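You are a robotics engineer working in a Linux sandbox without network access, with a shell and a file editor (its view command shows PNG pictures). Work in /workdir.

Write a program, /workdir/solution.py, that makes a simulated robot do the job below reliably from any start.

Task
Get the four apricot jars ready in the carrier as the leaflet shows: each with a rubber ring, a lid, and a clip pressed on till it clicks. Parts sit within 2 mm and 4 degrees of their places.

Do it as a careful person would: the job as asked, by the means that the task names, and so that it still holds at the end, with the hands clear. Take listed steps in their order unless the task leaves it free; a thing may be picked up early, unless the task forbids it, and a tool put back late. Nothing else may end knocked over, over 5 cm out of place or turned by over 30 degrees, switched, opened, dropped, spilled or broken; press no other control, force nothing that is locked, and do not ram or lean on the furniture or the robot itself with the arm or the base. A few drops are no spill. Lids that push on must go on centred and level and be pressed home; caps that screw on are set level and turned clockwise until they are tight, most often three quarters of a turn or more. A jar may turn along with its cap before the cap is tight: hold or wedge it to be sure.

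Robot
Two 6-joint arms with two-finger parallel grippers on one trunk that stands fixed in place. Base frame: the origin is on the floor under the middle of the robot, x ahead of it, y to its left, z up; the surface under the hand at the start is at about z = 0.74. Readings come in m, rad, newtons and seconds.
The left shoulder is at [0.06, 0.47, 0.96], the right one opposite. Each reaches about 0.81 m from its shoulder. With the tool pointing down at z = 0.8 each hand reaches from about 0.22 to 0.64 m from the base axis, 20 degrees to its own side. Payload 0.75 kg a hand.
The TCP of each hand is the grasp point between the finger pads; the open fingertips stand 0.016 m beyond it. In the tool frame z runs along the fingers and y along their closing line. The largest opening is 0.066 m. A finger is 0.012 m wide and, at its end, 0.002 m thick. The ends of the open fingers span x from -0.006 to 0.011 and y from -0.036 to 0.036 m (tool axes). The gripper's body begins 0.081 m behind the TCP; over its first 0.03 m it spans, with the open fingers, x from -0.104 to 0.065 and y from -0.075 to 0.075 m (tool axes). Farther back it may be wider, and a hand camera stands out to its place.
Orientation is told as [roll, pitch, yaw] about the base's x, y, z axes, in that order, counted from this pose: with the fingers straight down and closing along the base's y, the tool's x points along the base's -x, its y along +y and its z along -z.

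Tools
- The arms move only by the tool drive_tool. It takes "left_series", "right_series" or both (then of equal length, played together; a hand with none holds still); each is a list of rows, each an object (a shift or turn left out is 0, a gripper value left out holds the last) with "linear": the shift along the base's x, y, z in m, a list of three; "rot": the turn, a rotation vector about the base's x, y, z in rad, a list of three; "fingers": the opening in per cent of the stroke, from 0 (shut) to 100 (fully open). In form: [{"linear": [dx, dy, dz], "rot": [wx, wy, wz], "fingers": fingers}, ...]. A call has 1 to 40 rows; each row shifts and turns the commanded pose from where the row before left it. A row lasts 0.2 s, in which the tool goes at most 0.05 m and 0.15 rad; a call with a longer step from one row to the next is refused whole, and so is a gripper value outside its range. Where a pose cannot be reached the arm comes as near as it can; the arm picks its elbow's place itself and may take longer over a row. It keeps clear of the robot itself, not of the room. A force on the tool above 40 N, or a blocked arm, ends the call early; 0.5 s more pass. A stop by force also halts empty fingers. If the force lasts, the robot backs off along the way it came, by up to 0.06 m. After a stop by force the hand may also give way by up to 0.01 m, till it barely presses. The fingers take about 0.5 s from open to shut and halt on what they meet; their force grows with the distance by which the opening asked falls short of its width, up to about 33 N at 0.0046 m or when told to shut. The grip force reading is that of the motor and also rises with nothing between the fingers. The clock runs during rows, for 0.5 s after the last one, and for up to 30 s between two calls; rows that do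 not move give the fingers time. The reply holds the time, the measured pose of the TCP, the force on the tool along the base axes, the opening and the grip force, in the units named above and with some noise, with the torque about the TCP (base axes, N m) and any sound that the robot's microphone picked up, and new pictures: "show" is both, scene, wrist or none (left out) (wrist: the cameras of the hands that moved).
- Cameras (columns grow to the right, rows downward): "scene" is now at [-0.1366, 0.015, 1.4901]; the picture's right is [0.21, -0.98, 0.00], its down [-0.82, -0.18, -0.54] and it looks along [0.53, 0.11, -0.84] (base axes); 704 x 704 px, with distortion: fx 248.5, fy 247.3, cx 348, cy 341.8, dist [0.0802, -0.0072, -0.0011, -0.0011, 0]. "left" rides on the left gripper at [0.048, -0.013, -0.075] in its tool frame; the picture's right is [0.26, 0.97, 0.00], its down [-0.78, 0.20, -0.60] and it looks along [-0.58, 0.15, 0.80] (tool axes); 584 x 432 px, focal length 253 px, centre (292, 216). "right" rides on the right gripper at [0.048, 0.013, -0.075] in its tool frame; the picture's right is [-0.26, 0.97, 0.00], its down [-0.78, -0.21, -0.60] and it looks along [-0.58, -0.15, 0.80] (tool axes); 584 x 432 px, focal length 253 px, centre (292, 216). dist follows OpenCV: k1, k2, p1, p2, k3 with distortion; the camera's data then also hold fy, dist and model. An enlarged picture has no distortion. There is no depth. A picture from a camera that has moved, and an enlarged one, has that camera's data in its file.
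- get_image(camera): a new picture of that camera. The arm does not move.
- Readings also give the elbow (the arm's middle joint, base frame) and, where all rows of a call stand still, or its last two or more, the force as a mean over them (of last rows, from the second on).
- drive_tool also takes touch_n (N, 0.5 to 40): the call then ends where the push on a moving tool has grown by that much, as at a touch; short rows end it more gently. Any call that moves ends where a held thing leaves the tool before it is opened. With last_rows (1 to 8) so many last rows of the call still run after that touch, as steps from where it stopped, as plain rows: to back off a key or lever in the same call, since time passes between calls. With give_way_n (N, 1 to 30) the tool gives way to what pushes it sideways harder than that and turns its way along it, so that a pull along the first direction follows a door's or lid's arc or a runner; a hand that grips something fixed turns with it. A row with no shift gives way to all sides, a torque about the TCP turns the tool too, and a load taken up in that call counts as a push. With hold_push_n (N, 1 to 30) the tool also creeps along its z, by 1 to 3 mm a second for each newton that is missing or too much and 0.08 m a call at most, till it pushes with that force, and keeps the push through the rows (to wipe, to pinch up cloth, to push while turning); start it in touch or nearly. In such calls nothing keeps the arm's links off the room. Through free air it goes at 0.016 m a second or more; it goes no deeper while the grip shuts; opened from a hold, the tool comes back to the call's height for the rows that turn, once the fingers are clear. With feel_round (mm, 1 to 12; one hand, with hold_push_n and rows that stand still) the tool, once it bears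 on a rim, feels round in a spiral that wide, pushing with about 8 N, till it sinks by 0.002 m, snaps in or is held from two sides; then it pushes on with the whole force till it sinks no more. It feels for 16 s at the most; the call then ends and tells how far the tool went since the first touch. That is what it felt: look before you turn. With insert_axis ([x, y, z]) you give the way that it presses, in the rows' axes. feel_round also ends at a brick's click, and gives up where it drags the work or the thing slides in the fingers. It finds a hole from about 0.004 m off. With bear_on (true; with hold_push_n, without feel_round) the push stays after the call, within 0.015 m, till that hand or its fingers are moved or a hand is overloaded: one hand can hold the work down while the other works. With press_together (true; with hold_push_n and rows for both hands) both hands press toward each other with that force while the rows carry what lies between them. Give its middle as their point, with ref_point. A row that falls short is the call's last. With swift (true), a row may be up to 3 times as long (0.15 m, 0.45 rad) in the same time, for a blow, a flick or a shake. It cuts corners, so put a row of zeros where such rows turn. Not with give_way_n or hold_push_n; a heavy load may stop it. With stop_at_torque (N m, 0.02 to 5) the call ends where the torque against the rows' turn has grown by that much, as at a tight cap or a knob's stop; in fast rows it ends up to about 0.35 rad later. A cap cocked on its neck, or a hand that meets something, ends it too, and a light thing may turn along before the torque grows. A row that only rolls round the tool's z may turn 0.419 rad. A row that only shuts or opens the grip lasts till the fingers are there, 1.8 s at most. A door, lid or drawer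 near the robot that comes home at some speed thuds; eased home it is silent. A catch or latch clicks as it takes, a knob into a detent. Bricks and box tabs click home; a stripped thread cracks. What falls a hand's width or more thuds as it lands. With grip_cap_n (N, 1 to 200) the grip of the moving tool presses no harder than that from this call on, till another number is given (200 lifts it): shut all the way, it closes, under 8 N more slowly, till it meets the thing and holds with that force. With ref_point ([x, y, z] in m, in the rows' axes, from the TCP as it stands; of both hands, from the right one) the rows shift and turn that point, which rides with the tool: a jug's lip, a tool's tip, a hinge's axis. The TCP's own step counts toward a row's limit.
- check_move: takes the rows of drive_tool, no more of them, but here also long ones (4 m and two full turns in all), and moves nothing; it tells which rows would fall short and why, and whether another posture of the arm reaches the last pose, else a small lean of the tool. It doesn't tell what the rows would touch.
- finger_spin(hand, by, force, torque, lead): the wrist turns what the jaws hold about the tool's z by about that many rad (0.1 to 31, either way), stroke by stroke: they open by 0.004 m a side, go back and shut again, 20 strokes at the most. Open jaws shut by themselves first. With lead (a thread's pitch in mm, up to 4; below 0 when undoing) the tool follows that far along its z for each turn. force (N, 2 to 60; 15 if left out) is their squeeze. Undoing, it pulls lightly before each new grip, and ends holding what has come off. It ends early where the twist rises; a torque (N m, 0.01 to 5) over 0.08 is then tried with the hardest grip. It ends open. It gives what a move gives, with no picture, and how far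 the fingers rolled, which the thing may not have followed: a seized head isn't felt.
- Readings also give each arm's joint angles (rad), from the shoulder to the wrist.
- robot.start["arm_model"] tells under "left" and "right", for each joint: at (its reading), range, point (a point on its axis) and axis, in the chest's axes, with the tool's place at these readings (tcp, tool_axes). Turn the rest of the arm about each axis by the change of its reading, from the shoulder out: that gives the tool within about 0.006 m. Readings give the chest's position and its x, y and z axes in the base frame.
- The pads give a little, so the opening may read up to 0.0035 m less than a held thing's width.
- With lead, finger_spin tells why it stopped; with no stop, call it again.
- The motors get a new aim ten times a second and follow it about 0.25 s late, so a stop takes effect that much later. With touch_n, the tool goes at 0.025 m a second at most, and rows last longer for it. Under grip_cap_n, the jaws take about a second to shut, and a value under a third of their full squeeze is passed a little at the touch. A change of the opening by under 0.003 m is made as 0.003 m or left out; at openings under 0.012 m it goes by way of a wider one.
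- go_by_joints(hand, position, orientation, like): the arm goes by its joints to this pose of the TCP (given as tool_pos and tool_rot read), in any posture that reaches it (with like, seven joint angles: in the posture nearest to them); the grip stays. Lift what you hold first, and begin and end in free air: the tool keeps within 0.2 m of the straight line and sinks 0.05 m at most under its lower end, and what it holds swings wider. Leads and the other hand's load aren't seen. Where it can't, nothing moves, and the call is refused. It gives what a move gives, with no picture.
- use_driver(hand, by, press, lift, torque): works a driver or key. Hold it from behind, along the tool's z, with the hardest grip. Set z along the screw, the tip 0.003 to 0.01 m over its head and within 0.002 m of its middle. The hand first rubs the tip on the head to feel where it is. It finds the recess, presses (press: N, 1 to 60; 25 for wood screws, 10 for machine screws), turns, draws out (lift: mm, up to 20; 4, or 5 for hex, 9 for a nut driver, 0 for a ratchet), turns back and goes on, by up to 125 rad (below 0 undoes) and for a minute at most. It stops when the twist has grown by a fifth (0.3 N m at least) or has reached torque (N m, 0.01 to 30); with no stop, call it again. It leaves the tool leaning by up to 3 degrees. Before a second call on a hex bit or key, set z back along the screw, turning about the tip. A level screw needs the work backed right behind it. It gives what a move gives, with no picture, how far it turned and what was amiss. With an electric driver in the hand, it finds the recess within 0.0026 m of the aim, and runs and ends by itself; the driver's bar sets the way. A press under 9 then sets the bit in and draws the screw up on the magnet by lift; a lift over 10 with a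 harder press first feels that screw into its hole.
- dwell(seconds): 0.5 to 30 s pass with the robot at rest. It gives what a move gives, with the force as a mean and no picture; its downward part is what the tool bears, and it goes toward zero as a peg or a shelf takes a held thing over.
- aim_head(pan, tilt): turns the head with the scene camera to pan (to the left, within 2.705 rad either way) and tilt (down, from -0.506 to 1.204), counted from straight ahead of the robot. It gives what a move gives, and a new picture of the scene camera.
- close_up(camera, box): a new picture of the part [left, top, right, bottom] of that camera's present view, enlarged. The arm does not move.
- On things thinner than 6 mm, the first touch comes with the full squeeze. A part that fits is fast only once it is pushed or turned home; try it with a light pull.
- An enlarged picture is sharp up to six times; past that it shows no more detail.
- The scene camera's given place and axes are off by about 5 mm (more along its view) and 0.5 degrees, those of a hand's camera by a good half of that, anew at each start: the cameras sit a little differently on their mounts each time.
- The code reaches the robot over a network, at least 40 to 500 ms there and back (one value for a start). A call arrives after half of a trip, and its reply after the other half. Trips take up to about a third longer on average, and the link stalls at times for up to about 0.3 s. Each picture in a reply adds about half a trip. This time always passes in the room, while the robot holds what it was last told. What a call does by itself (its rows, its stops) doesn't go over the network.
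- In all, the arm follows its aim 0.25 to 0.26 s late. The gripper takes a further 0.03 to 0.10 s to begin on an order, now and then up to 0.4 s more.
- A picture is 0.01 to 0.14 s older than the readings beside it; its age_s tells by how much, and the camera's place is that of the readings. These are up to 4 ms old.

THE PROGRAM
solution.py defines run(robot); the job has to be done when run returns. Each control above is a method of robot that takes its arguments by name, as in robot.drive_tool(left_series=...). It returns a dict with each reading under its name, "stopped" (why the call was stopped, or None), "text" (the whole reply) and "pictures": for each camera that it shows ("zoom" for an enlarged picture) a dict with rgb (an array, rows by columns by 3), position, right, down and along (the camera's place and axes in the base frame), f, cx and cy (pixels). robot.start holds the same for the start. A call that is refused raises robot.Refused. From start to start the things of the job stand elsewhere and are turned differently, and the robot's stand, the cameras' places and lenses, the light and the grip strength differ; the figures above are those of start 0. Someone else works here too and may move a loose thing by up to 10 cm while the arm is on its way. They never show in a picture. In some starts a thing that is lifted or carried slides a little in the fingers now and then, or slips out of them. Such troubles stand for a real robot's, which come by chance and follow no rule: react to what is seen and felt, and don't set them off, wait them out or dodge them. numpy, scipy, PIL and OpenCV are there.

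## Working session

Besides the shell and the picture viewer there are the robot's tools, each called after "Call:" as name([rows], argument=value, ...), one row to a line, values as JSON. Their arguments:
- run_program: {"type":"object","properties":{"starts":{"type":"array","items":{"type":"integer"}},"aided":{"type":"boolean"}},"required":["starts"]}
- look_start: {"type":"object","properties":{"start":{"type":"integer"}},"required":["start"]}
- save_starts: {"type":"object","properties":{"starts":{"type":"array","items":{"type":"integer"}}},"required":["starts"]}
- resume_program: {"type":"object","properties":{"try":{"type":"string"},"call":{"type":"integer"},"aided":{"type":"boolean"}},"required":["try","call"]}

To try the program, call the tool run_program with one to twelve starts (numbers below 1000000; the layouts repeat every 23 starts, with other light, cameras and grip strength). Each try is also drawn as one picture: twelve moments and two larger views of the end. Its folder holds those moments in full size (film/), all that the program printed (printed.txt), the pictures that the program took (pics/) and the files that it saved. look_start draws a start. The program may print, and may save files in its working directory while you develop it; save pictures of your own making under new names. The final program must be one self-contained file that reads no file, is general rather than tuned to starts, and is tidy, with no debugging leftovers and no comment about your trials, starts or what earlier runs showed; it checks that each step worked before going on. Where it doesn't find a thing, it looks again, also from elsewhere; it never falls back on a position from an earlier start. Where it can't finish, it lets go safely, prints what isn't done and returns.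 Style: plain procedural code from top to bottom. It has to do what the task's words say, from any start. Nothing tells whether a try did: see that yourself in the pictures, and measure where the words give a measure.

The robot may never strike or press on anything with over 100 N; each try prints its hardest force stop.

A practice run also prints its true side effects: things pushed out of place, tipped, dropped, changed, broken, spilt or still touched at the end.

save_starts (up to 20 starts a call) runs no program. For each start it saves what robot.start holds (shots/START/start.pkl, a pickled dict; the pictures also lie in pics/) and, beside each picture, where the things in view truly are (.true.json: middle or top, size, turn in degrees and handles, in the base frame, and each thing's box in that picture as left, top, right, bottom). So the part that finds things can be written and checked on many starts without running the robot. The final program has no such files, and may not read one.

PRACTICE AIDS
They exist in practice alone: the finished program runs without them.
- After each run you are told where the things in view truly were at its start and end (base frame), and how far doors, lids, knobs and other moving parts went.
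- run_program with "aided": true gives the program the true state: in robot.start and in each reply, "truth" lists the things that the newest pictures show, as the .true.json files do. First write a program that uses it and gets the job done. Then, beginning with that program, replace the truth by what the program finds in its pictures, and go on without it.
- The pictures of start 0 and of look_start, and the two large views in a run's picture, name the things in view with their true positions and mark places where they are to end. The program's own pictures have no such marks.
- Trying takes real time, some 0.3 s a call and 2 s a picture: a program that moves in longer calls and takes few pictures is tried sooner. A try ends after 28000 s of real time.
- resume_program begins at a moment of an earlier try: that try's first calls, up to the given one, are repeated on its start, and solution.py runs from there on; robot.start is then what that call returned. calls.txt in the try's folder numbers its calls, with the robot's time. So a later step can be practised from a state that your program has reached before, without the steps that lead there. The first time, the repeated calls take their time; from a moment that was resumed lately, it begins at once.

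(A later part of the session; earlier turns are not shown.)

```bash
cd /workdir && cat src/f_scene.py
```

```text
# ---------------------------------------------------------------- the relief: how high things stand over the table

RELIEF_CORNER, RELIEF_SIZE = np.array([0.1, -0.8]), np.array([600, 1070])
PLATFORM_EDGE = np.array([0.19, 0, 0.92])
MARGINS = (0.0015, 0.0045, 0.012, 0.027)
NEAR, WIDE = 2, 3


def cells_of(points):
    cells = ((points[..., :2] - RELIEF_CORNER) / CELL).astype(np.int32).clip(0, RELIEF_SIZE - 1)
    return cells[..., 0], cells[..., 1]


def heaped(heights, bodies):
    for points in bodies:
        np.maximum.at(heights, cells_of(points), points[:, 2].astype(np.float32))
    return heights


def body_of(thing):
    return carry(thing["pose"], KINDS[thing["kind"]]["body"])


def centre_of(thing):
    return carry(thing["pose"], KINDS[thing["kind"]]["centre"])[0]


def relief_of(s, without=None, floor=0.0):
    """The heights of all but one thing, widened by each of the margins."""
    heights = heaped(np.maximum(s["ground"], floor), [body_of(thing) for thing in s["things"] if thing is not without])
    discs = [cv2.getStructuringElement(cv2.MORPH_ELLIPSE, (2 * round(margin / CELL) + 1,) * 2) for margin in MARGINS]
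    return np.stack([cv2.dilate(heights, disc) for disc in discs], -1)


def clearance(relief, poses, points):
    """How far a body stays above the relief at each pose, for each of the margins."""
    parts = np.array_split(poses, 1 + len(poses) * len(points) // 100000)
    return np.vstack([(world[..., 2:] - relief[cells_of(world)]).min(1) for world in (carry(part, points) for part in parts)])


def rested(s, thing, eye):
    """The thing's pose, slid along the line of sight until it rests on the ground."""
    way = unit(centre_of(thing) - eye)
    poses = shift(*np.outer(way, np.arange(-0.04, 0.0401, 0.001))) @ thing["pose"]
    free = clearance(s["ground"][..., None], poses, KINDS[thing["kind"]]["body"][::5])[:, 0] > -0.001
    return poses[np.flatnonzero(free)[-1]] if free.any() and not free[-1] else thing["pose"]


# ---------------------------------------------------------------- finding the board and what stands around it

TABLE_GUESS = 0.74
SURVEYED = np.array([[x, y, z] for x, z in ((-0.29, 0), (0.30, 0.06)) for y in (-0.52, 0.60)])


def plan_view(view, height):
    """A view laid flat at a height: the logarithms of red, green and blue, and the place of each relief cell."""
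    places = np.stack(grid(*[low + (np.arange(0, size, 2) + 1) * CELL for low, size in zip(RELIEF_CORNER, RELIEF_SIZE)],
                           [height]), -1).reshape(*RELIEF_SIZE // 2, 3)
    return *cv2.split(np.log(sample(view["image"], project(view, places)) + 5)), places


def turn_head(s, point):
    way = point - s["scene"]["pose"][:3, 3]
    picture = command(s, "aim_head", pan=float(np.arctan2(way[1], way[0])),
                      tilt=float(np.arctan2(-way[2], np.hypot(*way[:2]))))["pictures"]["scene"]
    s["scene"] = new_view(picture, stated_pose(picture))


def carrier_guess(s):
    """The middle of the dark green patch of the carrier's size that lies within the arms' reach."""
    red, green, blue, places = plan_view(s["scene"], TABLE_GUESS + 0.02)
    greenness = cv2.blur(np.clip(green - 0.75 * red - 0.25 * blue, 0, 0.4), (60, 60))
    greenness *= (np.abs(places[..., :2] - [0.52, 0]) < [0.28, 0.5]).all(-1)
    return places[np.unravel_index(greenness.argmax(), greenness.shape)] * [1, 1, 0] + (TABLE_GUESS - TABLE) * Z


def search_level(view, shape, pose, steps, cell):
    """The best of a grid of level shifts and turns of a pose."""
    x, y, yaw = grid(*[np.arange(-count, count + 1) * step for step, count in steps])
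    poses = shift(*(pose[:3, 3] + np.c_[x, y, 0 * x]).T) @ spin(2, yaw) @ shift(*-pose[:3, 3]) @ pose
    return poses[score_poses(view, outline_in(view, shape, pose, 200), poses, cell).argmax()]


def find_board(s):
    """Finds the board, and corrects the scene camera so that the board lies level in it."""
    for aim in ([0.55, 0, TABLE_GUESS], [0.55, 0.25, TABLE_GUESS], [0.55, -0.25, TABLE_GUESS]):
        turn_head(s, np.array(aim))
        board = shift(*carrier_guess(s))
        wide = scene_view(s, around(board[:3, 3], 0.44))
        board = search_level(wide, board_shape, board, [(0.007, 7), (0.007, 7), (2 * DEG, 8)], 4)
        board = search_level(wide, board_shape, board, [(0.002, 5), (0.002, 5), (0.5 * DEG, 5)], 2)
        spread = [0.01] * 3 + [0.02] * 3
        board = fit_pose([wide], board_shape, board, spread, (5, 4, 3, 2))[0]
        board, _, share, _ = fit_pose([stitched_view(s, carry(board, SURVEYED))], board_shape, board, spread, (4, 3, 2, 1.5, 1.5))
        if share > 0.4:
            s["board"] = s["carrier"] = shift(*board[:3, 3]) @ spin(2, np.arctan2(board[1, 0], board[0, 0]))
            s["scene"]["pose"] = wide["pose"] = s["board"] @ inv(board) @ s["scene"]["pose"]
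            s["leaflet"], s["cloth"] = find_leaflet(s, wide), find_cloth(s)
            s["last seen"] = s["board"][:3, 3]
            return lay_ground(s)
    raise Mishap("the carrier is not found")


def find_leaflet(s, view):
    """The leaflet that leans behind the board."""
    pose = s["board"] @ shift(MAT_FAR + 0.04, 0, TABLE) @ spin(1, LEAFLET_LEAN)
    pose = search_level(view, leaflet_shape, pose, [(0.006, 6), (0.006, 25), (2 * DEG, 3)], 3)
    return fit_pose([view], leaflet_shape, pose, [0.01, 0.01, 0.0005, 0.002, 0.02, 0.05], (4, 3, 2, 1.5))[0]


def find_cloth(s):
    """Points on a heap over each large red patch on the table."""
    table = s["board"][2, 3] + TABLE
    red, green, blue, places = plan_view(s["scene"], table)
    patch = ((red - green) - (green - blue) > 0.35).astype(np.uint8)
    patch = cv2.morphologyEx(cv2.morphologyEx(patch, cv2.MORPH_OPEN, np.ones((7, 7))), cv2.MORPH_CLOSE, np.ones((5, 5)))
    places[..., 2] += np.minimum(0.008 + 2.5 * CELL * cv2.distanceTransform(patch, cv2.DIST_L2, 3), 0.08)
    return places[patch > 0]


def lay_ground(s):
    table = np.full(RELIEF_SIZE, s["board"][2, 3] + TABLE, np.float32)
    table[:cells_of(PLATFORM_EDGE)[0]] = PLATFORM_EDGE[2]
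    s["ground"] = heaped(table, [carry(s["board"], board_body()), carry(s["carrier"], carrier_body()),
                                 carry(s["leaflet"], leaflet_body()), s["cloth"]])


# ---------------------------------------------------------------- finding the parts

def sweep(view, kind, height, region, cell):
    """Slides a kind of part, in all the ways it may lie, over a region of a view; gives the likely poses."""
    model, found = KINDS[kind], []
    mixes, side = mixes_of(model["shape"](Z)), max(8, round(0.09 * view["f"] / cell))
    pad = side + round(0.07 * pixels_per_metre(view, region.mean(0)) / cell)
    maps = np.where(view["hidden"][cell // 2::cell, cell // 2::cell], UNSEEN_SCORE, edge_maps(view, mixes, cell))
    busy = maps.max(0) > 1.5 * UNSEEN_SCORE
    maps = np.pad(maps, ((0, 0), (pad, pad), (pad, pad)), constant_values=UNSEEN_SCORE)
    windows = np.lib.stride_tricks.sliding_window_view(maps, (side, side), (1, 2))
    corners = np.clip(project(view, region), 0, view["size"]) / cell
    tiles = zip(*grid(*[range(int(low), int(high), side) for low, high in zip(corners.min(0), corners.max(0))]))
    tiles = [np.array([x, y]) for x, y in tiles
             if busy[max(0, y - side // 4):y + side * 5 // 4, max(0, x - side // 4):x + side * 5 // 4].sum() > 0.7 * side]
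    for lies in model["lies"]:
        lies = lies @ shift(*-model["centre"])
        lift = height - carry(lies[0], model["body"])[:, 2].min()
        for tile in tiles:
            scores = []
            for pose in shift(*point_at(view, (tile + side // 2 + 0.5) * cell, lift)) @ lies:
                layer, *places = map_places(view, outline_in(view, model["shape"], pose, 60), pose, mixes, cell)
                row, column = [np.clip(at + pad - side // 2, 0, size - 1) for at, size in zip(places, windows.shape[1:])]
                scores.append(windows[layer, row, column].sum(0, np.float32) / (255 * len(layer)))
            best, which = np.max(scores, 0), np.argmax(scores, 0)
            found += [(best[row, column], shift(*point_at(view, (tile + [column, row] + 0.5) * cell, lift)) @ lies[which[row, column]])
                      for row, column in np.argwhere((best >= cv2.dilate(best, np.ones((7, 7)))) & (best > 0.36))]
    return [pose for _, pose in sorted(found, key=lambda item: -item[0])]


def merit(view, kind, pose):
    """How clearly a view shows a part at a pose (0 to 1)."""
    view = cropped(view, carry(pose, KINDS[kind]["centre"])[0], KINDS[kind]["size"])
    outline = outline_in(view, KINDS[kind]["shape"], pose)
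    _, _, offsets, shown = match_edges(view, outline, pose, 1.5)
    share = ((np.abs(offsets) < 0.9).sum() + UNSEEN_SCORE / 255 * (len(outline) - shown)) / len(outline)
    return (share + score_poses(view, outline, pose[None], 1)[0]) / 2


def refined(view, kind, pose, slack=1.0, turn=0.08):
    """The pose nearby that suits the view best. A round part keeps its turn about its own axis."""
    model = KINDS[kind]
    pivot = carry(pose, model["centre"])[0]
    view = cropped(view, pivot, model["size"] + 0.01 * slack)
    cell = max(2, round(0.0015 * slack * pixels_per_metre(view, pivot)))
    spread = slack * np.array([0.002] * 3 + [turn] * 3)
    found = search_pose(view, model["shape"], pose, pivot, spread, sorted({cell, (cell + 1) // 2, 2, 1})[::-1])
    found = fit_pose([view], model["shape"], found, 2 * spread, (2, 1.5, 1.5))[0]
    back = inv(found) @ pose
    return found if kind == "clip" else found @ spin(2, np.arctan2(back[1, 0] - back[0, 1], back[0, 0] + back[1, 1]))


def new_thing(kind, pose):
    return {"kind": kind, "pose": pose, "pocket": None, "clicked": False,
            "failed": np.zeros((len(HANDS), len(GRIPS[kind]), len(SPINS[kind])))}


def overlap(thing, other):
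    return np.hypot(*(centre_of(thing) - centre_of(other))[:2]) < (0.02 if thing["kind"] == "clip" else 0.045)


def surveyed(s, point):
    place = carry(inv(s["board"]), point)[0, :2]
    return (place > SURVEYED[0, :2]).all() and (place < SURVEYED[-1, :2] - [0, 0.035]).all()


def of_kind(s, kind):
    return [thing for thing in s["things"] if thing["kind"] == kind]


def discover(s, view, kind, region, cell):
    """Adds the missing parts of a kind that a view shows, the clearest first."""
    shape, eye = KINDS[kind]["shape"], view["pose"][:3, 3]
    guesses = [{"kind": kind, "pose": pose} for pose in sweep(view, kind, s["board"][2, 3], region, cell)]
    guesses, tried = [guess for guess in guesses if surveyed(s, centre_of(guess))][:600], []
    while len(of_kind(s, kind)) < len(POCKETS):
        rest = hiding(view, [body_of(thing)[::9] for thing in of_kind(s, kind)])
        guesses.sort(key=lambda guess: -score_poses(rest, outline_in(view, shape, guess["pose"], 60), guess["pose"][None], cell)[0])
        tried += [new_thing(kind, refined(view, kind, guess["pose"])) for guess in guesses[:16]]
        taken = of_kind(s, kind) + [mirage for mirage in s["mirages"] if mirage["kind"] == kind]
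        guesses, tried = guesses[16:], [thing for thing in tried if not any(overlap(thing, other) for other in taken)]
        merits = [merit(screened(s, view, thing), kind, thing["pose"]) for thing in tried]
        if max(merits, default=0) < KINDS[kind]["least merit"]:
            break
        thing = tried.pop(np.argmax(merits))
        thing["pose"] = rested(s, thing, eye)
        s["things"].append(thing)
        note("found", kind, where(s, thing), round(max(merits), 2), quiet=not s["tries"])


def screened(s, view, subject=None):
    """The view with the jars that stand before a subject (or before the board) marked as hidden."""
    eye, axis = view["pose"][:3, 3], view["pose"][:3, 2]
    reach = np.inf if subject is None else np.linalg.norm(centre_of(subject) - eye)
    return hiding(view, [body_of(jar)[::9] for jar in of_kind(s, "jar") if jar is not subject
                         and np.linalg.norm(centre_of(jar) - eye) < reach and (centre_of(jar) - eye) @ axis > 0.06
                         and not (subject and np.hypot(*(centre_of(jar) - centre_of(subject))[:2]) < 0.02)])


def followed(view, shape, pose, turn):
    """The pose of a flat thing that may have been pushed aside; the old one if the view does not show it."""
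    found, _, share, _ = fit_pose([view], shape, pose, [0.01, 0.01, 1e-5, 1e-5, 1e-5, turn], (3, 2, 1.5))
    if share > 0.42:
        return found
    found = search_level(view, shape, pose, [(0.004, 27), (0.004, 27), (2 * DEG, 6)], 4)
    found, _, share, hits = fit_pose([view], shape, found, [0.01, 0.01, 1e-5, 1e-5, 1e-5, 0.03], (8, 6, 4, 3, 2, 1.5))
    note("SEARCHED", shape.__name__, share, hits, mm(gap(pose, found)))
    return found if share > 0.55 and hits > 30 else pose


def follow_board(s, view):
    """Takes it into account if the board, or the carrier on it, has been pushed aside."""
    board = followed(view, board_shape, s["board"], 0.03)
    board = board if apart(s["board"], board, 0.1) > 0.0008 else s["board"]
    carrier = followed(view, carrier_shape, board @ inv(s["board"]) @ s["carrier"], 1e-5)
    note("board moved", mm(gap(s["board"], board)), "carrier", mm(gap(s["carrier"], carrier)), quiet=apart(s["carrier"], carrier) < 0.0005)
    for thing in s["things"]:
        step = board @ inv(s["board"]) if thing["pocket"] is None else carrier @ inv(s["carrier"])
        thing["pose"] = step @ thing["pose"]
    s["board"], s["carrier"] = board, carrier
    lay_ground(s)


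def stack_on(s, pocket):
    """The parts that sit in a pocket, from the jar up."""
    return [thing for kind in KINDS for thing in of_kind(s, kind) if thing["pocket"] == pocket]


def seated(s, kind, pocket):
    return next((thing for thing in stack_on(s, pocket) if thing["kind"] == kind), None)


def seat_pose(s, kind, pocket):
    """Where a part is to sit: a jar in the middle of its pocket, any other part in the middle of what bears it."""
    pose = s["carrier"] @ shift(*POCKETS[pocket] + KINDS[kind]["seat"] * Z) @ spin(2, np.pi / 2)
    if kind != "jar":
        pose[:2, 3] = np.mean([seated(s, base, pocket)["pose"][:2, 3] for base in KINDS[kind]["bases"]], 0)
    return pose


def over_pocket(s, thing, pocket):
    return np.hypot(*(centre_of(thing) - seat_pose(s, "jar", pocket)[:3, 3])[:2]) < 0.04


def open_stacks(s):
    """The pockets that hold a jar, and on which no loose part lies."""
    return [pocket for pocket in range(len(POCKETS)) if stack_on(s, pocket)
            and not any(thing["pocket"] is None and over_pocket(s, thing, pocket) for thing in s["things"])]


def shift_stack(s, pocket, step):
    for thing in stack_on(s, pocket):
        thing["pose"] = shift(*step[:2]) @ thing["pose"]


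def fit_seated(view, kind, pose):
    """Fits a part that sits level at a known height; gives what fit_pose gives."""
    shape = potted_jar_shape if kind == "jar" else KINDS[kind]["shape"]
    spread = np.array([0.0015, 0.0015, 5e-5, 1e-4, 1e-4, 0.04 if kind == "clip" else 1e-4])
    cell = max(2, round(0.001 * pixels_per_metre(view, pose[:3, 3])))
    found = search_pose(view, shape, pose, pose[:3, 3], spread, (cell, (cell + 1) // 2, 1))
    return fit_pose([view], shape, found, 2 * spread, (2, 1.5, 1.5), pose)


def review_stack(s, view, pocket):
    """Measures the top part in a pocket. The jar shows under a ring, and a clip that has clicked is centred on it."""
    jar, top = stack_on(s, pocket)[0], stack_on(s, pocket)[-1]
    view = cropped(screened(s, view, jar), centre_of(jar), 0.08)
    pose = fit_seated(view, top["kind"], seat_pose(s, top["kind"], pocket))[0]
    top["merit"], before = merit(view, top["kind"], pose), top["pose"]
    if top["merit"] > top["least merit"]:
        if top["kind"] == "ring":
            jar["pose"] = fit_seated(view, "jar", seat_pose(s, "jar", pocket))[0]
        if top["clicked"]:
            shift_stack(s, pocket, pose[:3, 3] - jar["pose"][:3, 3])
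        top["pose"] = pose
    note("SEAT", top["kind"], pocket, "%.2f" % top["merit"], seat_note(s, top, pocket), quiet=top["merit"] > top["least merit"] and not fresh(top, before))


def free_spots(s, view):
    """Places on the table before the board where the view shows nothing, those between the arms first."""
    edges = edge_maps(view, [ANY], 2).max(0)
    spots = [np.array([s["board"][0, 3] - x, y, s["board"][2, 3] + TABLE]) for x in (0.18, 0.215) for y in np.arange(-0.28, 0.29, 0.07)]
    patch = np.multiply.outer(np.arange(0, 0.051, 0.002), spokes(100)).reshape(-1, 3)
    return sorted([spot for spot in spots if (sample(edges, project(view, spot + patch)[None] / 2) > 100).mean() < 0.005],
                  key=lambda spot: abs(spot[1]))


def survey(s):
    """Brings the list of things up to date with the scene camera."""
    view = stitched_view(s, carry(s["board"], SURVEYED))
    stacks = [body_of(thing)[::9] for thing in s["things"] if thing["pocket"] is not None]
    follow_board(s, hiding(screened(s, view), stacks))
    for pocket in open_stacks(s):
        review_stack(s, view, pocket)
    s["spots"] = free_spots(s, view)
    carrier = [0.066 * spokes(16) + pocket for pocket in POCKETS] + [0.037 * spokes(16) + pocket + POCKET_DEPTH * Z for pocket in POCKETS]
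    view = hiding(view, [carry(s["leaflet"], LEAFLET_CORNERS), carry(s["carrier"], np.vstack(carrier))], 0.004)
    view = hiding(view, [s["cloth"] * [1, 1, 0] + (s["board"][2, 3] + TABLE) * Z] * (len(s["cloth"]) > 0), 0.008)
    view = hiding(view, stacks)
    for kind, model in KINDS.items():
        for thing in of_kind(s, kind):
            pose = fit_pose([view], model["shape"], thing["pose"], [0.002] * 3 + [0.05] * 3, (4, 3, 2, 1.5))[0]
            open_view = screened(s, view, thing)
            covered = sample(open_view["hidden"], project(view, body_of(thing)[None, ::9]), cv2.INTER_NEAREST).mean()
            if thing["pocket"] is None and covered < 0.5 and merit(open_view, kind, pose) < model["least merit"]:
                note("gone", kind, where(s, thing), merit(open_view, kind, pose))
                forget(s, thing)
        if len(of_kind(s, kind)) < len(POCKETS):
            discover(s, view, kind, carry(s["board"], SURVEYED), 2)
        view = hiding(view, [body_of(thing)[::9] for thing in of_kind(s, kind)])


def forget(s, thing):
    s["things"] = [other for other in s["things"] if other is not thing]
```

```bash
cd /workdir && cat src/g_travel.py src/h_plan.py
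```

```text
# ---------------------------------------------------------------- getting about

def swept_body(arm, opening=None):
    """Points on the hand and on what it holds, in the tool's frame."""
    body = hand_body(arm["opening"] if opening is None else opening)
    if arm["load"] is None:
        return body
    held = KINDS[arm["load"]["kind"]]["body"]
    return np.vstack([body, carry(arm["hold"], held[::1 + len(held) // 250])])


def raised(arm, q, height, pull):
    """The joints for a tool pose that lies higher, and nearer to the shoulder by a share of that."""
    tool = tool_at(arm, q)
    toward = unit((SHOULDER[arm["hand"]] - tool[:3, 3]) * [1, 1, 0])
    return np.clip(joints_for(arm, shift(*height * (Z + pull * toward)) @ tool), JOINT_LOW - 0.02, JOINT_HIGH + 0.02)


def travel(s, arm, goal, opening=None, floor=0.0):
    """Goes to a posture by the lowest way that leaves ample room, or else just enough: up, across and down."""
    relief, body = relief_of(s, arm["load"], floor), swept_body(arm, opening)
    if parked(arm):
        regain_aim(s, arm)

    def room(start, end):
        q = np.linspace(start, end, int(np.abs(end - start).max() / 0.025) + 2)
        torques = shoulder_torque(arm["hand"], q, burden(arm))
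        overloaded = (torques[1:] > SHOULDER_LIMIT + 0.15).any() and end[1] < start[1]
        return clearance(relief, tool_at(arm, q), body) - arm["doubt"] - overloaded

    def rungs(q):
        found = [(0, q, room(q, q)[0])]
        for height, pull in zip(*grid((0.03, 0.06, 0.09, 0.12, 0.16, 0.21), (0.4, 0))):
            up = raised(arm, q, height, pull)
            way = room(q, up)
            if way[:, NEAR].min() > min(way[0, NEAR] - 0.002, 0.008):
                found.append((height, up, way[-1]))
        return found

    ways = [(a + b, up, down, np.minimum(over_start, over_goal))
            for ups in [rungs(arm["q"])] for b, down, over_goal in rungs(goal) for a, up, over_start in ups]
    for margin, spare in ((WIDE, 0.025), (NEAR, 0.012)):
        for _, up, down, ends in sorted(ways, key=lambda way: way[0]):
            if ends[margin] > spare and room(up, down)[:, margin].min() > spare:
                corners = [q for q, end in ((up, arm["q"]), (down, goal)) if q is not end]
                return move(s, arm, [q for q in corners for _ in range(2)] + [goal], fingers=opening)
    raise Mishap("no clear way for the %s arm" % arm["hand"])


def way_out(tool):
    """The direction along the pads that is nearest to straight up."""
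    return unit(Z - tool[2, 1] * tool[:3, 1])


def lifted(tool, height):
    return shift(*np.multiply.outer(way_out(tool), height)) @ tool


def clear_above(s, arm, tool, opening=None):
    """The lowest pose over a tool pose from which the arm can travel."""
    tools = lifted(tool, np.arange(0, 0.2, 0.006))
    room = clearance(relief_of(s, arm["load"]), tools, swept_body(arm, opening))[:, NEAR]
    return tools[(room > 0.014 + arm["doubt"]).argmax()]


def approach(s, arm, tool, opening=None):
    travel(s, arm, joints_for(arm, clear_above(s, arm, tool, opening)), opening)
    glide(s, arm, tool)


def withdraw(s, arm):
    """Lifts the hand straight out from among the things."""
    for _ in range(4):
        tool = clear_above(s, arm, tool_now(arm))
        if apart(tool, tool_now(arm)) < 0.007:
            return
        glide(s, arm, tool)
    raise Mishap("the %s hand does not come free" % arm["hand"])


def haul(s, arm):
    """Drags a load that is too far out to be lifted toward the shoulder, with its near end raised like a sledge's."""
    tool = tool_now(arm)
    if shoulder_torque(arm["hand"], arm["q"], burden(arm)) > SHOULDER_LIMIT:
        inward = unit((SHOULDER[arm["hand"]] - tool[:3, 3]) * [1, 1, 0])
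        tools = np.array([nudged(tool, np.r_[far * inward, min(7 * far, 0.2) * np.cross(inward, Z)])
                          for far in np.arange(0.01, 0.2, 0.01)])
        rise = np.maximum.accumulate(0.003 - clearance(relief_of(s, arm["load"]), tools, swept_body(arm))[:, 0])
        q = joints_for(arm, shift(0, 0, rise) @ tools)
        end = (shoulder_torque(arm["hand"], q, burden(arm)) < SHOULDER_LIMIT - 0.3).argmax()
        if rise[end] > 0.045:
            raise Mishap("there is no room to draw the %s nearer" % arm["load"]["kind"])
        move(s, arm, q[:end + 1], 0.3)
        note("hauled", end + 1, mm(rise[:end + 1]), mm(gap(tool_at(arm, q[end]), tool_now(arm))), last(arm))


def park_joints(hand):
    side = np.sign(SHOULDER[hand][1])
    return solve_joints(hand, leaning([0.26, 0.53 * side, 1.08], 0.3 * side, 0.15))


def parked(arm):
    return np.abs(arm["q"] - park_joints(arm["hand"])).max() < 0.1


def park(s, arm, floor=0.0):
    if not parked(arm):
        withdraw(s, arm)
        travel(s, arm, park_joints(arm["hand"]), floor=floor)


def posture_costs(q):
    """Infinite where a joint is out of range, and high where the arm is stretched or the wrist is awkward."""
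    strains = [8 * (q[..., 1] - 1.08), 5 * (0.95 - q[..., 2]), np.abs(q[..., 3]) - 1.2, 2 * (0.6 - q[..., 4]),
               np.abs(q[..., 5]) - 2.4]
    return np.where(joint_room(q) > 0, (np.maximum(0, strains) ** 2).sum(0), np.inf)


def looking_postures(s, arm, points, distances, spare):
    """Postures in the clear from which the hand's camera sees one of some points, above its fingers.

    Gives their joints, and the direction of sight for each.
    """
    which, swing, tilt, roll, distance = grid(range(len(points)), np.arange(-75, 76, 25) * DEG, np.arange(-15, 76, 15) * DEG,
                                              np.arange(0, 360, 30) * DEG, distances)
    targets = points[which]
    tools = leaning(targets.T, bearing(arm["hand"], targets.T) + swing, tilt, roll)
    gaze = (tools @ arm["mount"])[:, :3, :3] @ unit(np.array([0, -0.4, 1]))
    tools[:, :3, 3] -= gaze * distance[:, None] + tools[:, :3, :3] @ arm["mount"][:3, 3]
    q = joints_for(arm, tools)
    good = np.flatnonzero((joint_room(q) > 0.05) & (gaze[:, 2] < -0.55) & (np.abs(q[:, 3]) < 1.8))
    good = good[clearance(relief_of(s), tools[good], hand_body(STROKE))[:, NEAR] > spare + arm["doubt"]]
    return q[good], gaze[good]


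# ---------------------------------------------------------------- calibrating the arms

def sight_board(s, view, board, reaches):
    """The board's pose in the frame of a hand's camera, with its weights; None if unclear."""
    spread = np.array([0.01] * 3 + [0.1] * 3)
    board, information, share, hits = fit_pose([view], board_shape, board, spread, reaches, s["board"])
    if share < 0.35 or hits < 80:
        return None
    covariance = 3 * np.linalg.inv(information + np.diag(spread ** -2))
    weights = np.linalg.cholesky(np.linalg.inv(covariance + np.diag([0.0002 ** 2] * 3 + [0.0005 ** 2] * 3))).T
    return {"q": view["q"], "board": inv(view["pose"]) @ board, "weights": weights}


def fit_errors(s, arm, sightings):
    """Fits the arm's errors to its sightings of the board; gives each sighting's misfit."""
    q = np.array([sighting["q"] for sighting in sightings])

    def misfits(errors):
        cameras = tool_at(arm, q, errors) @ mount(arm, errors)
        return np.concatenate([sighting["weights"] @ gap(s["board"], camera @ sighting["board"])
                               for sighting, camera in zip(sightings, cameras)])

    for width in (30, 10, 4, 2, 2):
        miss, slope = jacobian(misfits, arm["errors"])
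        sizes = np.sqrt((miss.reshape(-1, 6) ** 2).mean(1))
        weight = np.repeat(1 / (1 + (sizes / max(width, np.median(sizes))) ** 2) ** 2, 6)
        arm["errors"] = arm["errors"] - np.linalg.solve(
            slope.T @ (weight[:, None] * slope) + np.diag(ERROR_SIZES ** -2),
            slope.T @ (weight * miss) + arm["errors"] / ERROR_SIZES ** 2)
    return sizes


def calibrate(s, arm, count):
    """Looks at the board from postures as unlike each other as may be, and fits the arm's errors to what is seen."""
    side = np.sign(SHOULDER[arm["hand"]][1])
    q, gaze = looking_postures(s, arm, carry(s["board"], np.array([[-0.03, side * y, 0] for y in (0, 0.1, 0.2)])), (0.22, 0.28), 0.02)
    q = q[gaze[:, 2] < -0.65]
    scaled, chosen = q * [3, 2, 2, 1.5, 1.5, 0.8], [np.abs(q - np.median(q, axis=0)).sum(1).argmin()]
    while len(chosen) < count:
        chosen.append(np.linalg.norm(scaled[:, None] - scaled[chosen], axis=2).min(1).argmax())
    views, sightings, arm["errors"] = [], [], np.zeros(len(ERROR_SIZES))
    for posture in sorted(q[chosen], key=lambda posture: posture[5]):
        travel(s, arm, posture)
        view = hand_view(s, arm)
        board = search_pose(view, board_shape, s["board"], view["pose"][:3, 3], np.array([0.002] * 3 + [0.055] * 3), (5, 3, 2), 2000, 200)
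        sightings.append(sight_board(s, view, board, (5, 4, 3, 2, 1.5)))
        views.append(dict(view, maps={}))
    for reaches in ((3, 2, 1.5), (1.5, 1.5), None):
        sightings = [sighting for sighting in sightings if sighting]
        if len(sightings) < 5:
            return
        sizes = fit_errors(s, arm, sightings)
        sightings = reaches and [sight_board(s, screened(s, dict(view, pose=tool_at(arm, view["q"]) @ mount(arm))), s["board"], reaches)
                                 for view in views]
    note("calibrated", arm["hand"], len(sizes), np.round(np.sort(sizes)[[len(sizes) // 2, -2, -1]], 1))
    if (sizes < 3).sum() >= 8:
        arm["doubt"] = CALIBRATED


# ---------------------------------------------------------------- choosing grips
#
# A grip is the tool's pose in a part's frame. It comes in as many versions as the part has turns about its
# axis that change nothing. A part that no grip takes from where it lies to its seat goes by way of the table.

PAD = np.array([0.0035, 0, 0.009])
TIP_CORNERS = np.array([[FINGER[0, 1], 0, FINGER[0, 0]], [FINGER[0, 2], 0, FINGER[0, 0]]])
RING_WALL = np.array([0, -(RING_INNER + RING_OUTER) / 2, 0])
NARROW = 0.016
HOP_COST, HAUL_COST = 3.0, 5.0


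def new_grip(tool, width, cost=0.0, seats=True):
    return {"tool": tool, "width": width, "opening": STROKE if width > NARROW else NARROW, "cost": cost, "seats": seats}


def pad_grip(point, azimuth, tilt):
    return leaning(point, azimuth, tilt) @ shift(*-PAD)


def tip_grip(point, tilt, roll=0.0):
    """A grip with the lowest corner of the fingertips at the height of a point, and about over it."""
    tool = leaning(point, 0, tilt, roll)
    corners = carry(tool, TIP_CORNERS)
    low, lead = corners[corners[:, 2].argmin()], 0.6 * min(1, abs(tilt) / (30 * DEG))
    return shift(point[0] - lead * low[0] - (1 - lead) * corners[:, 0].mean(), 0, point[2] - low[2]) @ tool


def clip_grip(point, tilt):
    """A grip with the pads across the clip's length, and with the fingertips short of its far rim."""
    tool, side = pad_grip(point, np.pi / 2, tilt), np.sign(np.sin(tilt))
    beyond = (side * carry(tool, TIP_CORNERS)[:, 1]).max() - CLIP_HALF_WIDTH + 0.0008
    return shift(0, -side * max(0, beyond) * (abs(np.sin(tilt)) > 0.4), 0) @ tool


ALL_ROUND = np.r_[-165:181:15, 38, 52, 128, 142, -38, -52, -128, -142] * DEG
LEANS = np.array([-38, -28, -15, 0, 12, 22, 30, 37, 43, 48, 53]) * DEG
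GRIPS = {
    "jar": [new_grip(pad_grip(height * Z, 0, tilt), 2 * JAR_RADIUS, cost)
            for height, cost in ((0.06, 0), (0.045, 0.3), (0.026, 1)) for tilt in ALL_ROUND],
    "ring": [new_grip(tip_grip(RING_WALL - (RING_HALF - 0.0003) * Z, tilt * np.cos(roll), roll), RING_OUTER - RING_INNER)
             for tilt in LEANS for roll in (0, np.pi)],
    "lid": [new_grip(tip_grip(0.0025 * Z, tilt), 0.053) for tilt in LEANS],
    "clip": [new_grip(clip_grip(-0.006 * Z, tilt), 0.061) for tilt in ALL_ROUND]
    + [new_grip(clip_grip([x, 0, -0.010], side * tilt * DEG), 0, 2.5, False)
       for x in (-0.03, 0.03) for side in (-1, 1) for tilt in (75, 90, 105)],
}
SPINS = {"jar": turns(24), "ring": turns(24), "lid": turns(24), "clip": turns(2)}

# How a part lies when it is put on the table in between.
STOPOVER_LIES = {"jar": np.vstack([turns(1), turns(12) @ ON_SIDE]), "ring": turns(1), "lid": turns(1), 
                 "clip": np.vstack([turns(18) @ ON_SIDE, turns(3, np.pi) @ UPSIDE_DOWN])}


def ring_over(height, forward):
    """A ring over its seat, with its wall at a height over the lip, and its far side dipped."""
    return shift(0, forward, JAR_HEIGHT - FLANGE_TOP + height) @ shift(*RING_WALL) @ spin(0, -8 * DEG) @ shift(*-RING_WALL)


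# The poses, counted from its seat, by which each kind of part goes on.
WAYS_ON = {"jar": shift(0, 0, [0.032, 0.008, 0.001]),
           "ring": np.array([ring_over(0.016, 0.002), ring_over(0.008, 0.001), ring_over(0.003, -0.0003)]),
           "lid": shift(0, 0, [0.02, 0.009, 0.001]),
           "clip": shift(0, 0, [0.031, 0.013, 0.002])}


def levelled(kind, pose):
    """A round part's pose, turned about its axis until its x axis is level."""
    return pose if kind == "clip" or abs(pose[2, 2]) > 0.9999 else pose @ spin(2, np.arctan2(-pose[2, 0], pose[2, 1]))


def tool_costs(arm, relief, tools, opening, weight, overload=np.inf):
    """What speaks against each tool pose: the arm's posture and load, the hand's lean and the want of room."""
    costs = np.full(len(tools), np.inf)
    at = np.flatnonzero((tools[:, 2, 2] < -0.25) & (np.abs(tools[:, 2, 1]) < 0.5))
    if len(at):
        q = joints_for(arm, tools[at])
        excess = shoulder_torque(arm["hand"], q, weight) - SHOULDER_LIMIT
        costs[at] = (posture_costs(q) + (1 + tools[at, 2, 2]) ** 2 * 3 + 8 * tools[at, 2, 1] ** 2
                     + np.where(joint_room(joints_for(arm, shift(0, 0, 0.035) @ tools[at])) > 0, 0, np.inf)
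                     + np.where(excess > 0, overload + 3 * excess, 0))
        at = at[np.isfinite(costs[at])]
    if len(at):
        costs[at] += np.where(clearance(relief, tools[at], hand_body(opening)) > -0.0012, 0, [np.inf, 2.5, 0.6, 0]).sum(1)
    return costs


def easiest(s, tools, opening, weight=0.0, costs=0.0):
    """The arm and the tool pose, out of many, against which the least speaks."""
    relief = relief_of(s)
    costs = costs + np.array([tool_costs(s[hand], relief, tools, opening, weight, HAUL_COST) for hand in HANDS])
    if np.isinf(costs.min()):
        raise Mishap("neither hand reaches there")
    hand, which = np.unravel_index(costs.argmin(), costs.shape)
    return s[HANDS[hand]], tools[which]


def grip_costs(s, relief, kind, pose, way=np.eye(4), overload=np.inf):
    """The cost of each version of each grip for each arm, on a part at a pose."""
    grips, model = GRIPS[kind], KINDS[kind]
    tools = (levelled(kind, pose) @ SPINS[kind] @ way)[None] @ np.array([grip["tool"] for grip in grips])[:, None]
    costs = np.full((len(HANDS), *tools.shape[:2]), np.inf)
    for opening in {grip["opening"] for grip in grips}:
        same = [grip["opening"] == opening for grip in grips]
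        for k, hand in enumerate(HANDS):
            some = tool_costs(s[hand], relief, tools[same].reshape(-1, 4, 4), opening, model["weight"], overload)
            costs[k, same] = some.reshape(-1, tools.shape[1])
    overhang = np.linalg.norm((carry(tools, PAD[None]) - carry(pose, model["centre"]))[..., 0, :2], axis=-1)
    return costs + 30 * model["weight"] * overhang + np.array([grip["cost"] for grip in grips])[:, None] / 2


def stopovers(s, relief, kind, held=None):
    """Poses on free parts of the table in which a part can be put down, or else just as it is held."""
    model, table = KINDS[kind], s["board"][2, 3] + TABLE
    patch = np.multiply.outer((0, 0.025, 0.045), spokes(16))
    spots = [spot for spot in s["spots"] if relief[cells_of(spot + patch)].max() < table + 0.001]
    lies = STOPOVER_LIES[kind] if held is None else np.vstack([STOPOVER_LIES[kind], turns(12) @ shift(*-held[:3, 3]) @ held])
    lies = lies @ shift(*-model["centre"])
    lies = shift(0, 0, -carry(lies, model["body"])[..., 2].min(1)) @ lies
    return [shift(*spot) @ lie for spot in spots[:6] for lie in lies]


def plan_hop(s, things, pocket):
    """The first move of the cheapest way to bring one of some things of a kind to its seat; None if there is no way."""
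    kind, relief = things[0]["kind"], relief_of(s, things[0] if len(things) == 1 else None)
    goals = [seat_pose(s, kind, pocket)]
    ends = grip_costs(s, relief, kind, goals[0], WAYS_ON[kind][-1]).min(2)[None]
    ends[..., [not grip["seats"] for grip in GRIPS[kind]]] = np.inf
    starts = np.array([grip_costs(s, relief_of(s, thing), kind, thing["pose"], overload=HAUL_COST) + thing["failed"]
                       for thing in things])
    onward = np.zeros(1)
    if things[0]["pocket"] is None and (starts.min(3) + ends).min() > HOP_COST + 1:
        goals += stopovers(s, relief, kind)
        ends = np.concatenate([ends, *[grip_costs(s, relief, kind, goal).min(2)[None] for goal in goals[1:]]])
        hops = (ends[:, None] + ends[None]).min((2, 3)) + HOP_COST
        onward = np.r_[0, np.full(len(goals) - 1, np.inf)]
        for _ in range(3):
            onward = np.minimum(onward, (hops + onward).min(1))
    totals = starts.min(3)[:, None] + ends + onward[:, None, None]
    thing, goal, hand, grip = np.unravel_index(totals.argmin(), totals.shape)
    if np.isinf(totals.min()):
        return None
    version = starts[thing, hand, grip].argmin()
    tool = levelled(kind, things[thing]["pose"]) @ SPINS[kind][version] @ GRIPS[kind][grip]["tool"]
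    return {"thing": things[thing], "arm": s[HANDS[hand]], "grip": GRIPS[kind][grip], "tool": tool, "goal": goals[goal],
            "pocket": pocket if goal == 0 else None, "choice": (hand, grip, version), "cost": totals.min()}


def plan_pinch(s, jar, part):
    """A grip on a jar's flange that pushes a ring or a lid, which is just as wide, flush with it."""
    offset = (carry(part["pose"], 0.012 * Z)[0] - centre_of(jar)) * [1, 1, 0]
    pinches = np.array([tip_grip((FLANGE_TOP - 0.006) * Z, tilt) for tilt in LEANS])
    tools = (shift(*jar["pose"][:3, 3] + offset / 3) @ SPINS["jar"][:, None] @ pinches).reshape(-1, 4, 4)
    left_over = np.abs(np.cross(tools[:, :3, 1], offset)[:, 2])
    arm, tool = easiest(s, tools, STROKE, KINDS["jar"]["weight"], left_over / 0.0004)
    return {"thing": jar, "arm": arm, "grip": new_grip(inv(jar["pose"]) @ tool, 2 * FLANGE_RADIUS), "tool": tool,
            "goal": jar["pose"], "choice": None}
```

```bash
cd /workdir && sed -n 1,290p src/i_work.py
```

```text
# ---------------------------------------------------------------- measuring from close by

# How far a held part may be from its planned hold, along and about the tool's axes (in mm and mrad): for the
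# search, and for the fit, where the edges weigh more than they are worth. A ring swings about its pinched wall.
STIFF_SEARCH = (1.5, 0.8, 1.5, 10, 20, 10)
GIVES = {"jar": (STIFF_SEARCH, (0.5, 0.3, 0.3, 3, 6, 3)), "ring": ((1, 1, 1, 80, 80, 80), (0.3, 0.3, 0.1, 100, 100, 100)),
         "lid": (STIFF_SEARCH, (3, 1, 3, 20, 40, 20)), "clip": (STIFF_SEARCH, (3, 1, 3, 20, 40, 20))}


def look_at(s, arm, point, size, subject=None, then=None, elsewhere=False):
    """A close view from a hand's camera of what lies within a distance of a point."""
    q, gaze = looking_postures(s, arm, point[None], 0.075 + 2 * size + np.array([0, 0.04, 0.09]), 0.01)
    if not len(q):
        raise Mishap("the %s arm cannot look there" % arm["hand"])
    eyes = (tool_at(arm, q) @ mount(arm))[:, :3, 3]
    marks = point + 0.6 * min(size, 0.04) * spokes(6)
    rays = marks[:, None] + np.linspace(0.2, 1, 14)[:, None] * (eyes[:, None, None] - marks[:, None])
    blocked = (rays[..., 2] < relief_of(s, subject)[cells_of(rays)][..., 0]).any(2).mean(1)
    costs = (posture_costs(q) + 8 * blocked + 25 * (gaze[:, 2] + 0.87) ** 2 + 10 * np.linalg.norm(eyes - point, axis=1)
             + 0.15 * np.abs(q - (arm["q"] if then is None else then)).sum(1))
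    if elsewhere:
        costs += 10 * (gaze @ unit(point - (tool_now(arm) @ mount(arm))[:3, 3]) > np.cos(25 * DEG))
    travel(s, arm, q[costs.argmin()], STROKE)
    return hand_view(s, arm, around(point, size + 0.012))


def measured(view, kind, guesses, slack):
    """The pose near one of some guesses that suits a view best, and its merit.

    A round part that seems to lie nearly level is taken as level, unless that suits the view less well.
    """
    pose = max((refined(view, kind, guess, slack) for guess in guesses), key=lambda pose: merit(view, kind, pose))
    best, axis = merit(view, kind, pose), pose[:3, 2]
    true_axis = unit(axis * ([0, 0, 1] if abs(axis[2]) > 0.7 else [1, 1, 0]))
    if kind != "clip" and axis @ true_axis > np.cos(6 * DEG):
        level = nudged(pose, np.r_[0, 0, 0, np.cross(axis, true_axis)])
        level = fit_pose([view], KINDS[kind]["shape"], level, [0.003] * 3 + [1e-4, 1e-4, 0.05], (5, 3, 2, 1.5, 1.5))[0]
        if merit(view, kind, level) > best - 0.04:
            return level, max(best, merit(view, kind, level))
    return pose, best


def close_look(s, arm, thing, then=None):
    """Measures a thing from close by, trying other ways for it to lie as well; False if two views do not show it."""
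    kind, centre = thing["kind"], centre_of(thing)
    for elsewhere in (False, True):
        view = screened(s, look_at(s, arm, centre, KINDS[kind]["size"] + 0.004, thing, then, elsewhere), thing)
        pose, quality = measured(view, kind, [thing["pose"]], 1)
        if thing["pocket"] is None or quality < KINDS[kind]["least merit"]:
            cell = max(2, round(0.0013 * pixels_per_metre(view, centre)))
            others = sweep(view, kind, body_of(thing)[:, 2].min(), around(centre, 0.014), cell)
            others = [other for other in others if overlap(thing, {"kind": kind, "pose": other})]
            pose, quality = measured(view, kind, [pose, thing["pose"]] + others[:6], 1.5)
        note("see", kind, "%.2f" % quality, "moved", mm(centre_of(dict(thing, pose=pose)) - centre), vs(s, dict(thing, pose=pose)), shot(view, kind, pose))
        if quality > 0.45:
            thing["pose"] = pose
            return True
    return False


def still_there(s, arm, thing):
    """Measures a thing once more from the hand over it. It is taken to lie as before, unless the view says otherwise."""
    kind = thing["kind"]
    view = screened(s, hand_view(s, arm, around(centre_of(thing), KINDS[kind]["size"] + 0.004)), thing)
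    kept, (turned, quality) = refined(view, kind, thing["pose"], 0.8, 0.01), measured(view, kind, [thing["pose"]], 1)
    pose = turned if quality > max(0.55, merit(view, kind, kept) + 0.07) else kept
    note("hover", kind, "%.2f/%.2f" % (merit(view, kind, kept), quality), "moved", mm(centre_of(dict(thing, pose=pose)) - centre_of(thing)), vs(s, dict(thing, pose=pose)), shot(view, kind, pose))
    if merit(view, kind, pose) < 0.34:
        return False
    thing["pose"] = pose
    return True


def fit_held(view, kind, hold):
    """The hold that suits a view best, if the part has only moved between the pads as its kind does in a firm grip."""
    model, (search, give) = KINDS[kind], np.array(GIVES[kind]) / 1000
    view, pivot = dict(view, pose=inv(view["tool"]) @ view["pose"]), carry(inv(hold), PAD)[0]
    centre, start = carry(hold, model["centre"])[0], hold @ shift(*pivot)
    view, cell = cropped(view, centre, model["size"] + 0.014), max(2, round(0.0013 * pixels_per_metre(view, centre)))

    def shape(eye):
        return model["shape"](eye + pivot) - np.r_[pivot, np.zeros(8)]

    found = search_pose(view, shape, start, PAD, search, sorted({cell, (cell + 1) // 2, 2, 1})[::-1])
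    return fit_pose([view], shape, found, give, (3, 2, 2, 1.5, 1.5), start)[0] @ shift(*-pivot)


def measure_hold(s, arm, view):
    """Measures how the hand holds its load, which may have slid; False if the view does not show it."""
    kind, guess = arm["load"]["kind"], view["tool"] @ arm["hold"]
    kept = view["tool"] @ fit_held(view, kind, arm["hold"])
    slid = max((refined(view, kind, guess, slack) for slack in (0.7, 2, 4)), key=lambda pose: merit(view, kind, pose))
    pose = slid if merit(view, kind, slid) > merit(view, kind, kept) + 0.13 else kept
    note("hold", kind, "%.2f/%.2f" % (merit(view, kind, kept), merit(view, kind, slid)), mm(gap(arm["hold"], inv(view["tool"]) @ pose)), vs(s, dict(arm["load"], pose=pose)), shot(view, kind, pose))
    if merit(view, kind, pose) < 0.33:
        return False
    arm["hold"], arm["load"]["pose"] = inv(view["tool"]) @ pose, pose
    return True


def seat_offset(s, view, kind, pocket):
    """How far a close view shows the part that is to bear a new one from where it is known to be."""
    base = seated(s, KINDS[kind]["bases"][-1], pocket)
    pose, _, share, hits = fit_seated(screened(s, view, base), base["kind"], base["pose"])
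    note("base", base["kind"], "%.2f" % share, hits, mm(pose[:3, 3] - base["pose"][:3, 3]), vs(s, dict(base, pose=pose)), shot(view, "base " + base["kind"], pose))
    if kind == "clip" and hits >= 20 and share < 0.55 - 0.08 * s["tries"][kind, pocket]:
        raise Mishap("the lid is not seen under the clip")
    return (pose - base["pose"])[:3, 3] * (hits >= 30 and share > 0.45)


def search_around(s, kind):
    """Looks over the table with the hands' cameras until a missing part of a kind is found."""
    x, y = grid((-0.2, -0.07, 0.06, 0.19), np.arange(-0.4, 0.5, 0.16))
    points = carry(s["board"], np.c_[x, y, 0 * x])
    for point in sorted(points, key=lambda point: np.linalg.norm(point - s["last seen"])):
        arm = s["left" if point[1] > 0 else "right"]
        use_only(s, arm)
        view = look_at(s, arm, point, 0.11)
        view = hiding(view, [carry(s["leaflet"], LEAFLET_CORNERS)] + [body_of(thing)[::9] for thing in s["things"]])
        known = len(s["things"])
        discover(s, view, kind, around(point, 0.13), 3)
        if len(s["things"]) > known:
            return


def use_only(s, arm):
    for hand in HANDS:
        if s[hand] is not arm:
            park(s, s[hand])


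# ---------------------------------------------------------------- taking and setting down

CAUGHT = 0.0035


def gripping(arm):
    """Whether the opening fits the load. A clip's leg is too thin to tell."""
    return -0.0045 < arm["opening"] - arm["grip"]["width"] < 0.004


def hover_over(plan):
    """The planned tool pose, lifted until the fingertips are just above the thing."""
    tips = carry(plan["tool"], hand_body(plan["grip"]["opening"])[:16])
    return lifted(plan["tool"], body_of(plan["thing"])[:, 2].max() + 0.005 - tips[:, 2].min())


def grasp(s, plan):
    """Comes down around a thing and shuts the fingers on it."""
    arm, thing, grip = plan["arm"], plan["thing"], plan["grip"]
    model, hold = KINDS[thing["kind"]], inv(grip["tool"])
    depth = 0.0005 if thing["kind"] == "ring" else 0
    if not (land(s, arm, hover_over(plan), PAD, 0.001, 0.002) and land(s, arm, lifted(plan["tool"], -depth), PAD, 0.0008, 0.0011)):
        raise Mishap("the fingers do not come down around the " + thing["kind"])
    set_fingers(s, arm, 0)
    note("shut", last(arm), mm(gap(plan["tool"], tool_now(arm))))
    arm.update(load=thing, hold=hold, origin=thing["pose"], grip=grip, goal=plan["goal"],
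               push=-model["weight"], push_at=carry(hold, model["centre"])[0])
    if not gripping(arm):
        let_go(s, arm)
        raise Mishap("the fingers missed the " + thing["kind"])


def let_go(s, arm):
    relax(s, arm)
    set_fingers(s, arm, arm["grip"]["opening"])
    arm["load"] = None
    withdraw(s, arm)


def reach_for(s, plan):
    """Brings the open hand over a thing. Should the plan fail, the next one is to take a different grip."""
    if plan["choice"]:
        hand, grip, version = plan["choice"]
        plan["thing"]["failed"][hand, grip] += 1
        plan["thing"]["failed"][hand, :, version] += 1
    use_only(s, plan["arm"])
    approach(s, plan["arm"], hover_over(plan), plan["grip"]["opening"])


def pick(s, plan):
    """Makes sure that a thing is still there, takes it with the planned grip and lifts it clear."""
    arm, thing = plan["arm"], plan["thing"]
    relative = inv(thing["pose"]) @ plan["tool"]
    reach_for(s, plan)
    if not still_there(s, arm, thing):
        raise Mishap("the %s is no longer there" % thing["kind"])
    if apart(plan["tool"], thing["pose"] @ relative) > 0.006:
        raise Mishap("the %s has moved" % thing["kind"])
    grasp(s, dict(plan, tool=thing["pose"] @ relative))
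    haul(s, arm)
    withdraw(s, arm)


def way_down(s, arm, relief, goal, pocket):
    """The best poses by which the load can come to a goal, and what speaks against them."""
    kind = arm["load"]["kind"]
    versions = (levelled(kind, goal) @ SPINS[kind])[:, None]
    ways = shift(0, 0, [0.02, 0.008, 0.001]) @ versions if pocket is None else versions @ WAYS_ON[kind]
    costs = tool_costs(arm, relief, shift(0, 0, 0.002) @ ways[:, -1] @ inv(arm["hold"]), arm["grip"]["opening"], burden(arm))
    return ways[costs.argmin()], costs.min()


def line_up(s, arm, goal, pocket):
    """Carries the load over its goal, measures both there, and gives the tool's poses on the way down."""
    thing, relief = arm["load"], relief_of(s, arm["load"])
    model, on_jar = KINDS[thing["kind"]], pocket is not None and thing["kind"] != "jar"
    for _ in range(3):
        way, cost = way_down(s, arm, relief, goal, pocket)
        if np.isinf(cost):
            raise Mishap("the %s cannot be set down there as it is held" % thing["kind"])
        approach(s, arm, way[0] @ inv(arm["hold"]))
        points = [around(carry(way[0], model["centre"])[0], model["size"] + 0.004)] + [around(goal[:3, 3], 0.038)] * on_jar
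        hold, view = arm["hold"], hand_view(s, arm, np.vstack(points))
        if not (gripping(arm) and measure_hold(s, arm, view)):
            raise Mishap("the %s is not seen in the hand" % thing["kind"])
        if apart(hold, arm["hold"]) < 0.006:
            break
    if on_jar:
        view = hiding(view, [body_of(thing)[::9]] * (thing["kind"] != "ring"))
        way = shift(*seat_offset(s, view, thing["kind"], pocket)) @ way
    tools = way @ inv(arm["hold"])
    tools[-1, 2, 3] += np.clip(0.001 - clearance(relief, tools[-1:], hand_body(arm["grip"]["opening"]))[0, 0], 0, 0.004)
    return tools


def put_on_record(thing, pose, pocket):
    thing.update({"pose": pose, "pocket": pocket, "least merit": KINDS[thing["kind"]]["least merit"]})


def deliver(s, arm, goal, pocket):
    """Sets the load down at a goal: its seat in a pocket, or a place on the table."""
    thing, tools = arm["load"], line_up(s, arm, goal, pocket)
    snaps = pocket is not None and thing["kind"] == "clip"
    steps = tools[:-1] if snaps else tools
    for count, tool in enumerate(steps, 1):
        across, upright = (0.0005, 0.001) if count == len(steps) and pocket is not None else (0.001, 0.002)
        if not land(s, arm, tool, arm["hold"][:3, 3], across, upright):
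            raise Mishap("the %s does not go into its place" % thing["kind"])
    note("at goal", mm(carry(tool_now(arm), arm["hold"][:3, 3])[0] - carry(tool, arm["hold"][:3, 3])[0]), last(arm))
    if snaps:
        thing["clicked"] = snap_on(s, arm, *tools[-2:])
    put_on_record(thing, goal.copy(), pocket)
    let_go(s, arm)


def press_home(s, arm, tool, point, most):
    """Presses down with a point of the tool's frame, harder and harder, until a clip clicks.

    Gives how far over its place the point has stayed; the press is given up at once if that is far.
    """
    arm["push_at"], s["heard"] = point, ""
    glide(s, arm, tool)
    for force in range(2, most + 1, 3):
        arm["push"] = force
        try:
            drive(s, arm, aims_for(arm, [joints_for(arm, shift(0, 0, -0.003) @ tool)]), 0.2)
        except Mishap:
            break
        note("press", force, mm(carry(tool_now(arm), point)[0] - carry(tool, point)[0]), last(arm), quiet="snap" not in s["heard"] and 2 < force < most - 2)
        if "snap" in s["heard"] or (carry(tool_now(arm), point) - carry(tool, point))[0, 2] > CAUGHT:
            break
    height = (carry(tool_now(arm), point) - carry(tool, point))[0, 2]
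    relax(s, arm)
    return height


def snap_on(s, arm, over, down):
    """Presses the held clip onto its jar; True if it clicks. Where a hook catches on the lid, it goes a little aside."""
    point, along = arm["hold"][:3, 3], (down @ arm["hold"])[:3, 0]
    for aside in (0, 0.0009, -0.0009, 0.0018, -0.0018):
        if aside and not land(s, arm, shift(*aside * along) @ over, point, 0.0005, 0.0015):
            break
        if press_home(s, arm, shift(*aside * along) @ down, point, 23) < CAUGHT or "snap" in s["heard"]:
            return "snap" in s["heard"]
    raise Mishap("the clip does not pass over the lid")


def press_again(s, clip):
    """Presses a clip that is on its jar, but has not clicked, with the tips of the shut fingers in its valley."""
    versions = clip["pose"] @ spin(2, np.array([70, 80, 90, 100, 110, 250, 260, 270, 280, 290]) * DEG)
    tools = versions[:, None] @ np.array([tip_grip(0.002 * Z, tilt) for tilt in LEANS])
    arm, tool = easiest(s, tools.reshape(-1, 4, 4), 0)
    tip = carry(inv(tool), clip["pose"][:3, 3] + 0.002 * Z)[0]
    approach(s, arm, lifted(tool, 0.014), 0)
    if land(s, arm, lifted(tool, 0.005), tip, 0.0007, 0.0015):
        press_home(s, arm, tool, tip, 44)
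        clip["clicked"] = "snap" in s["heard"]
```

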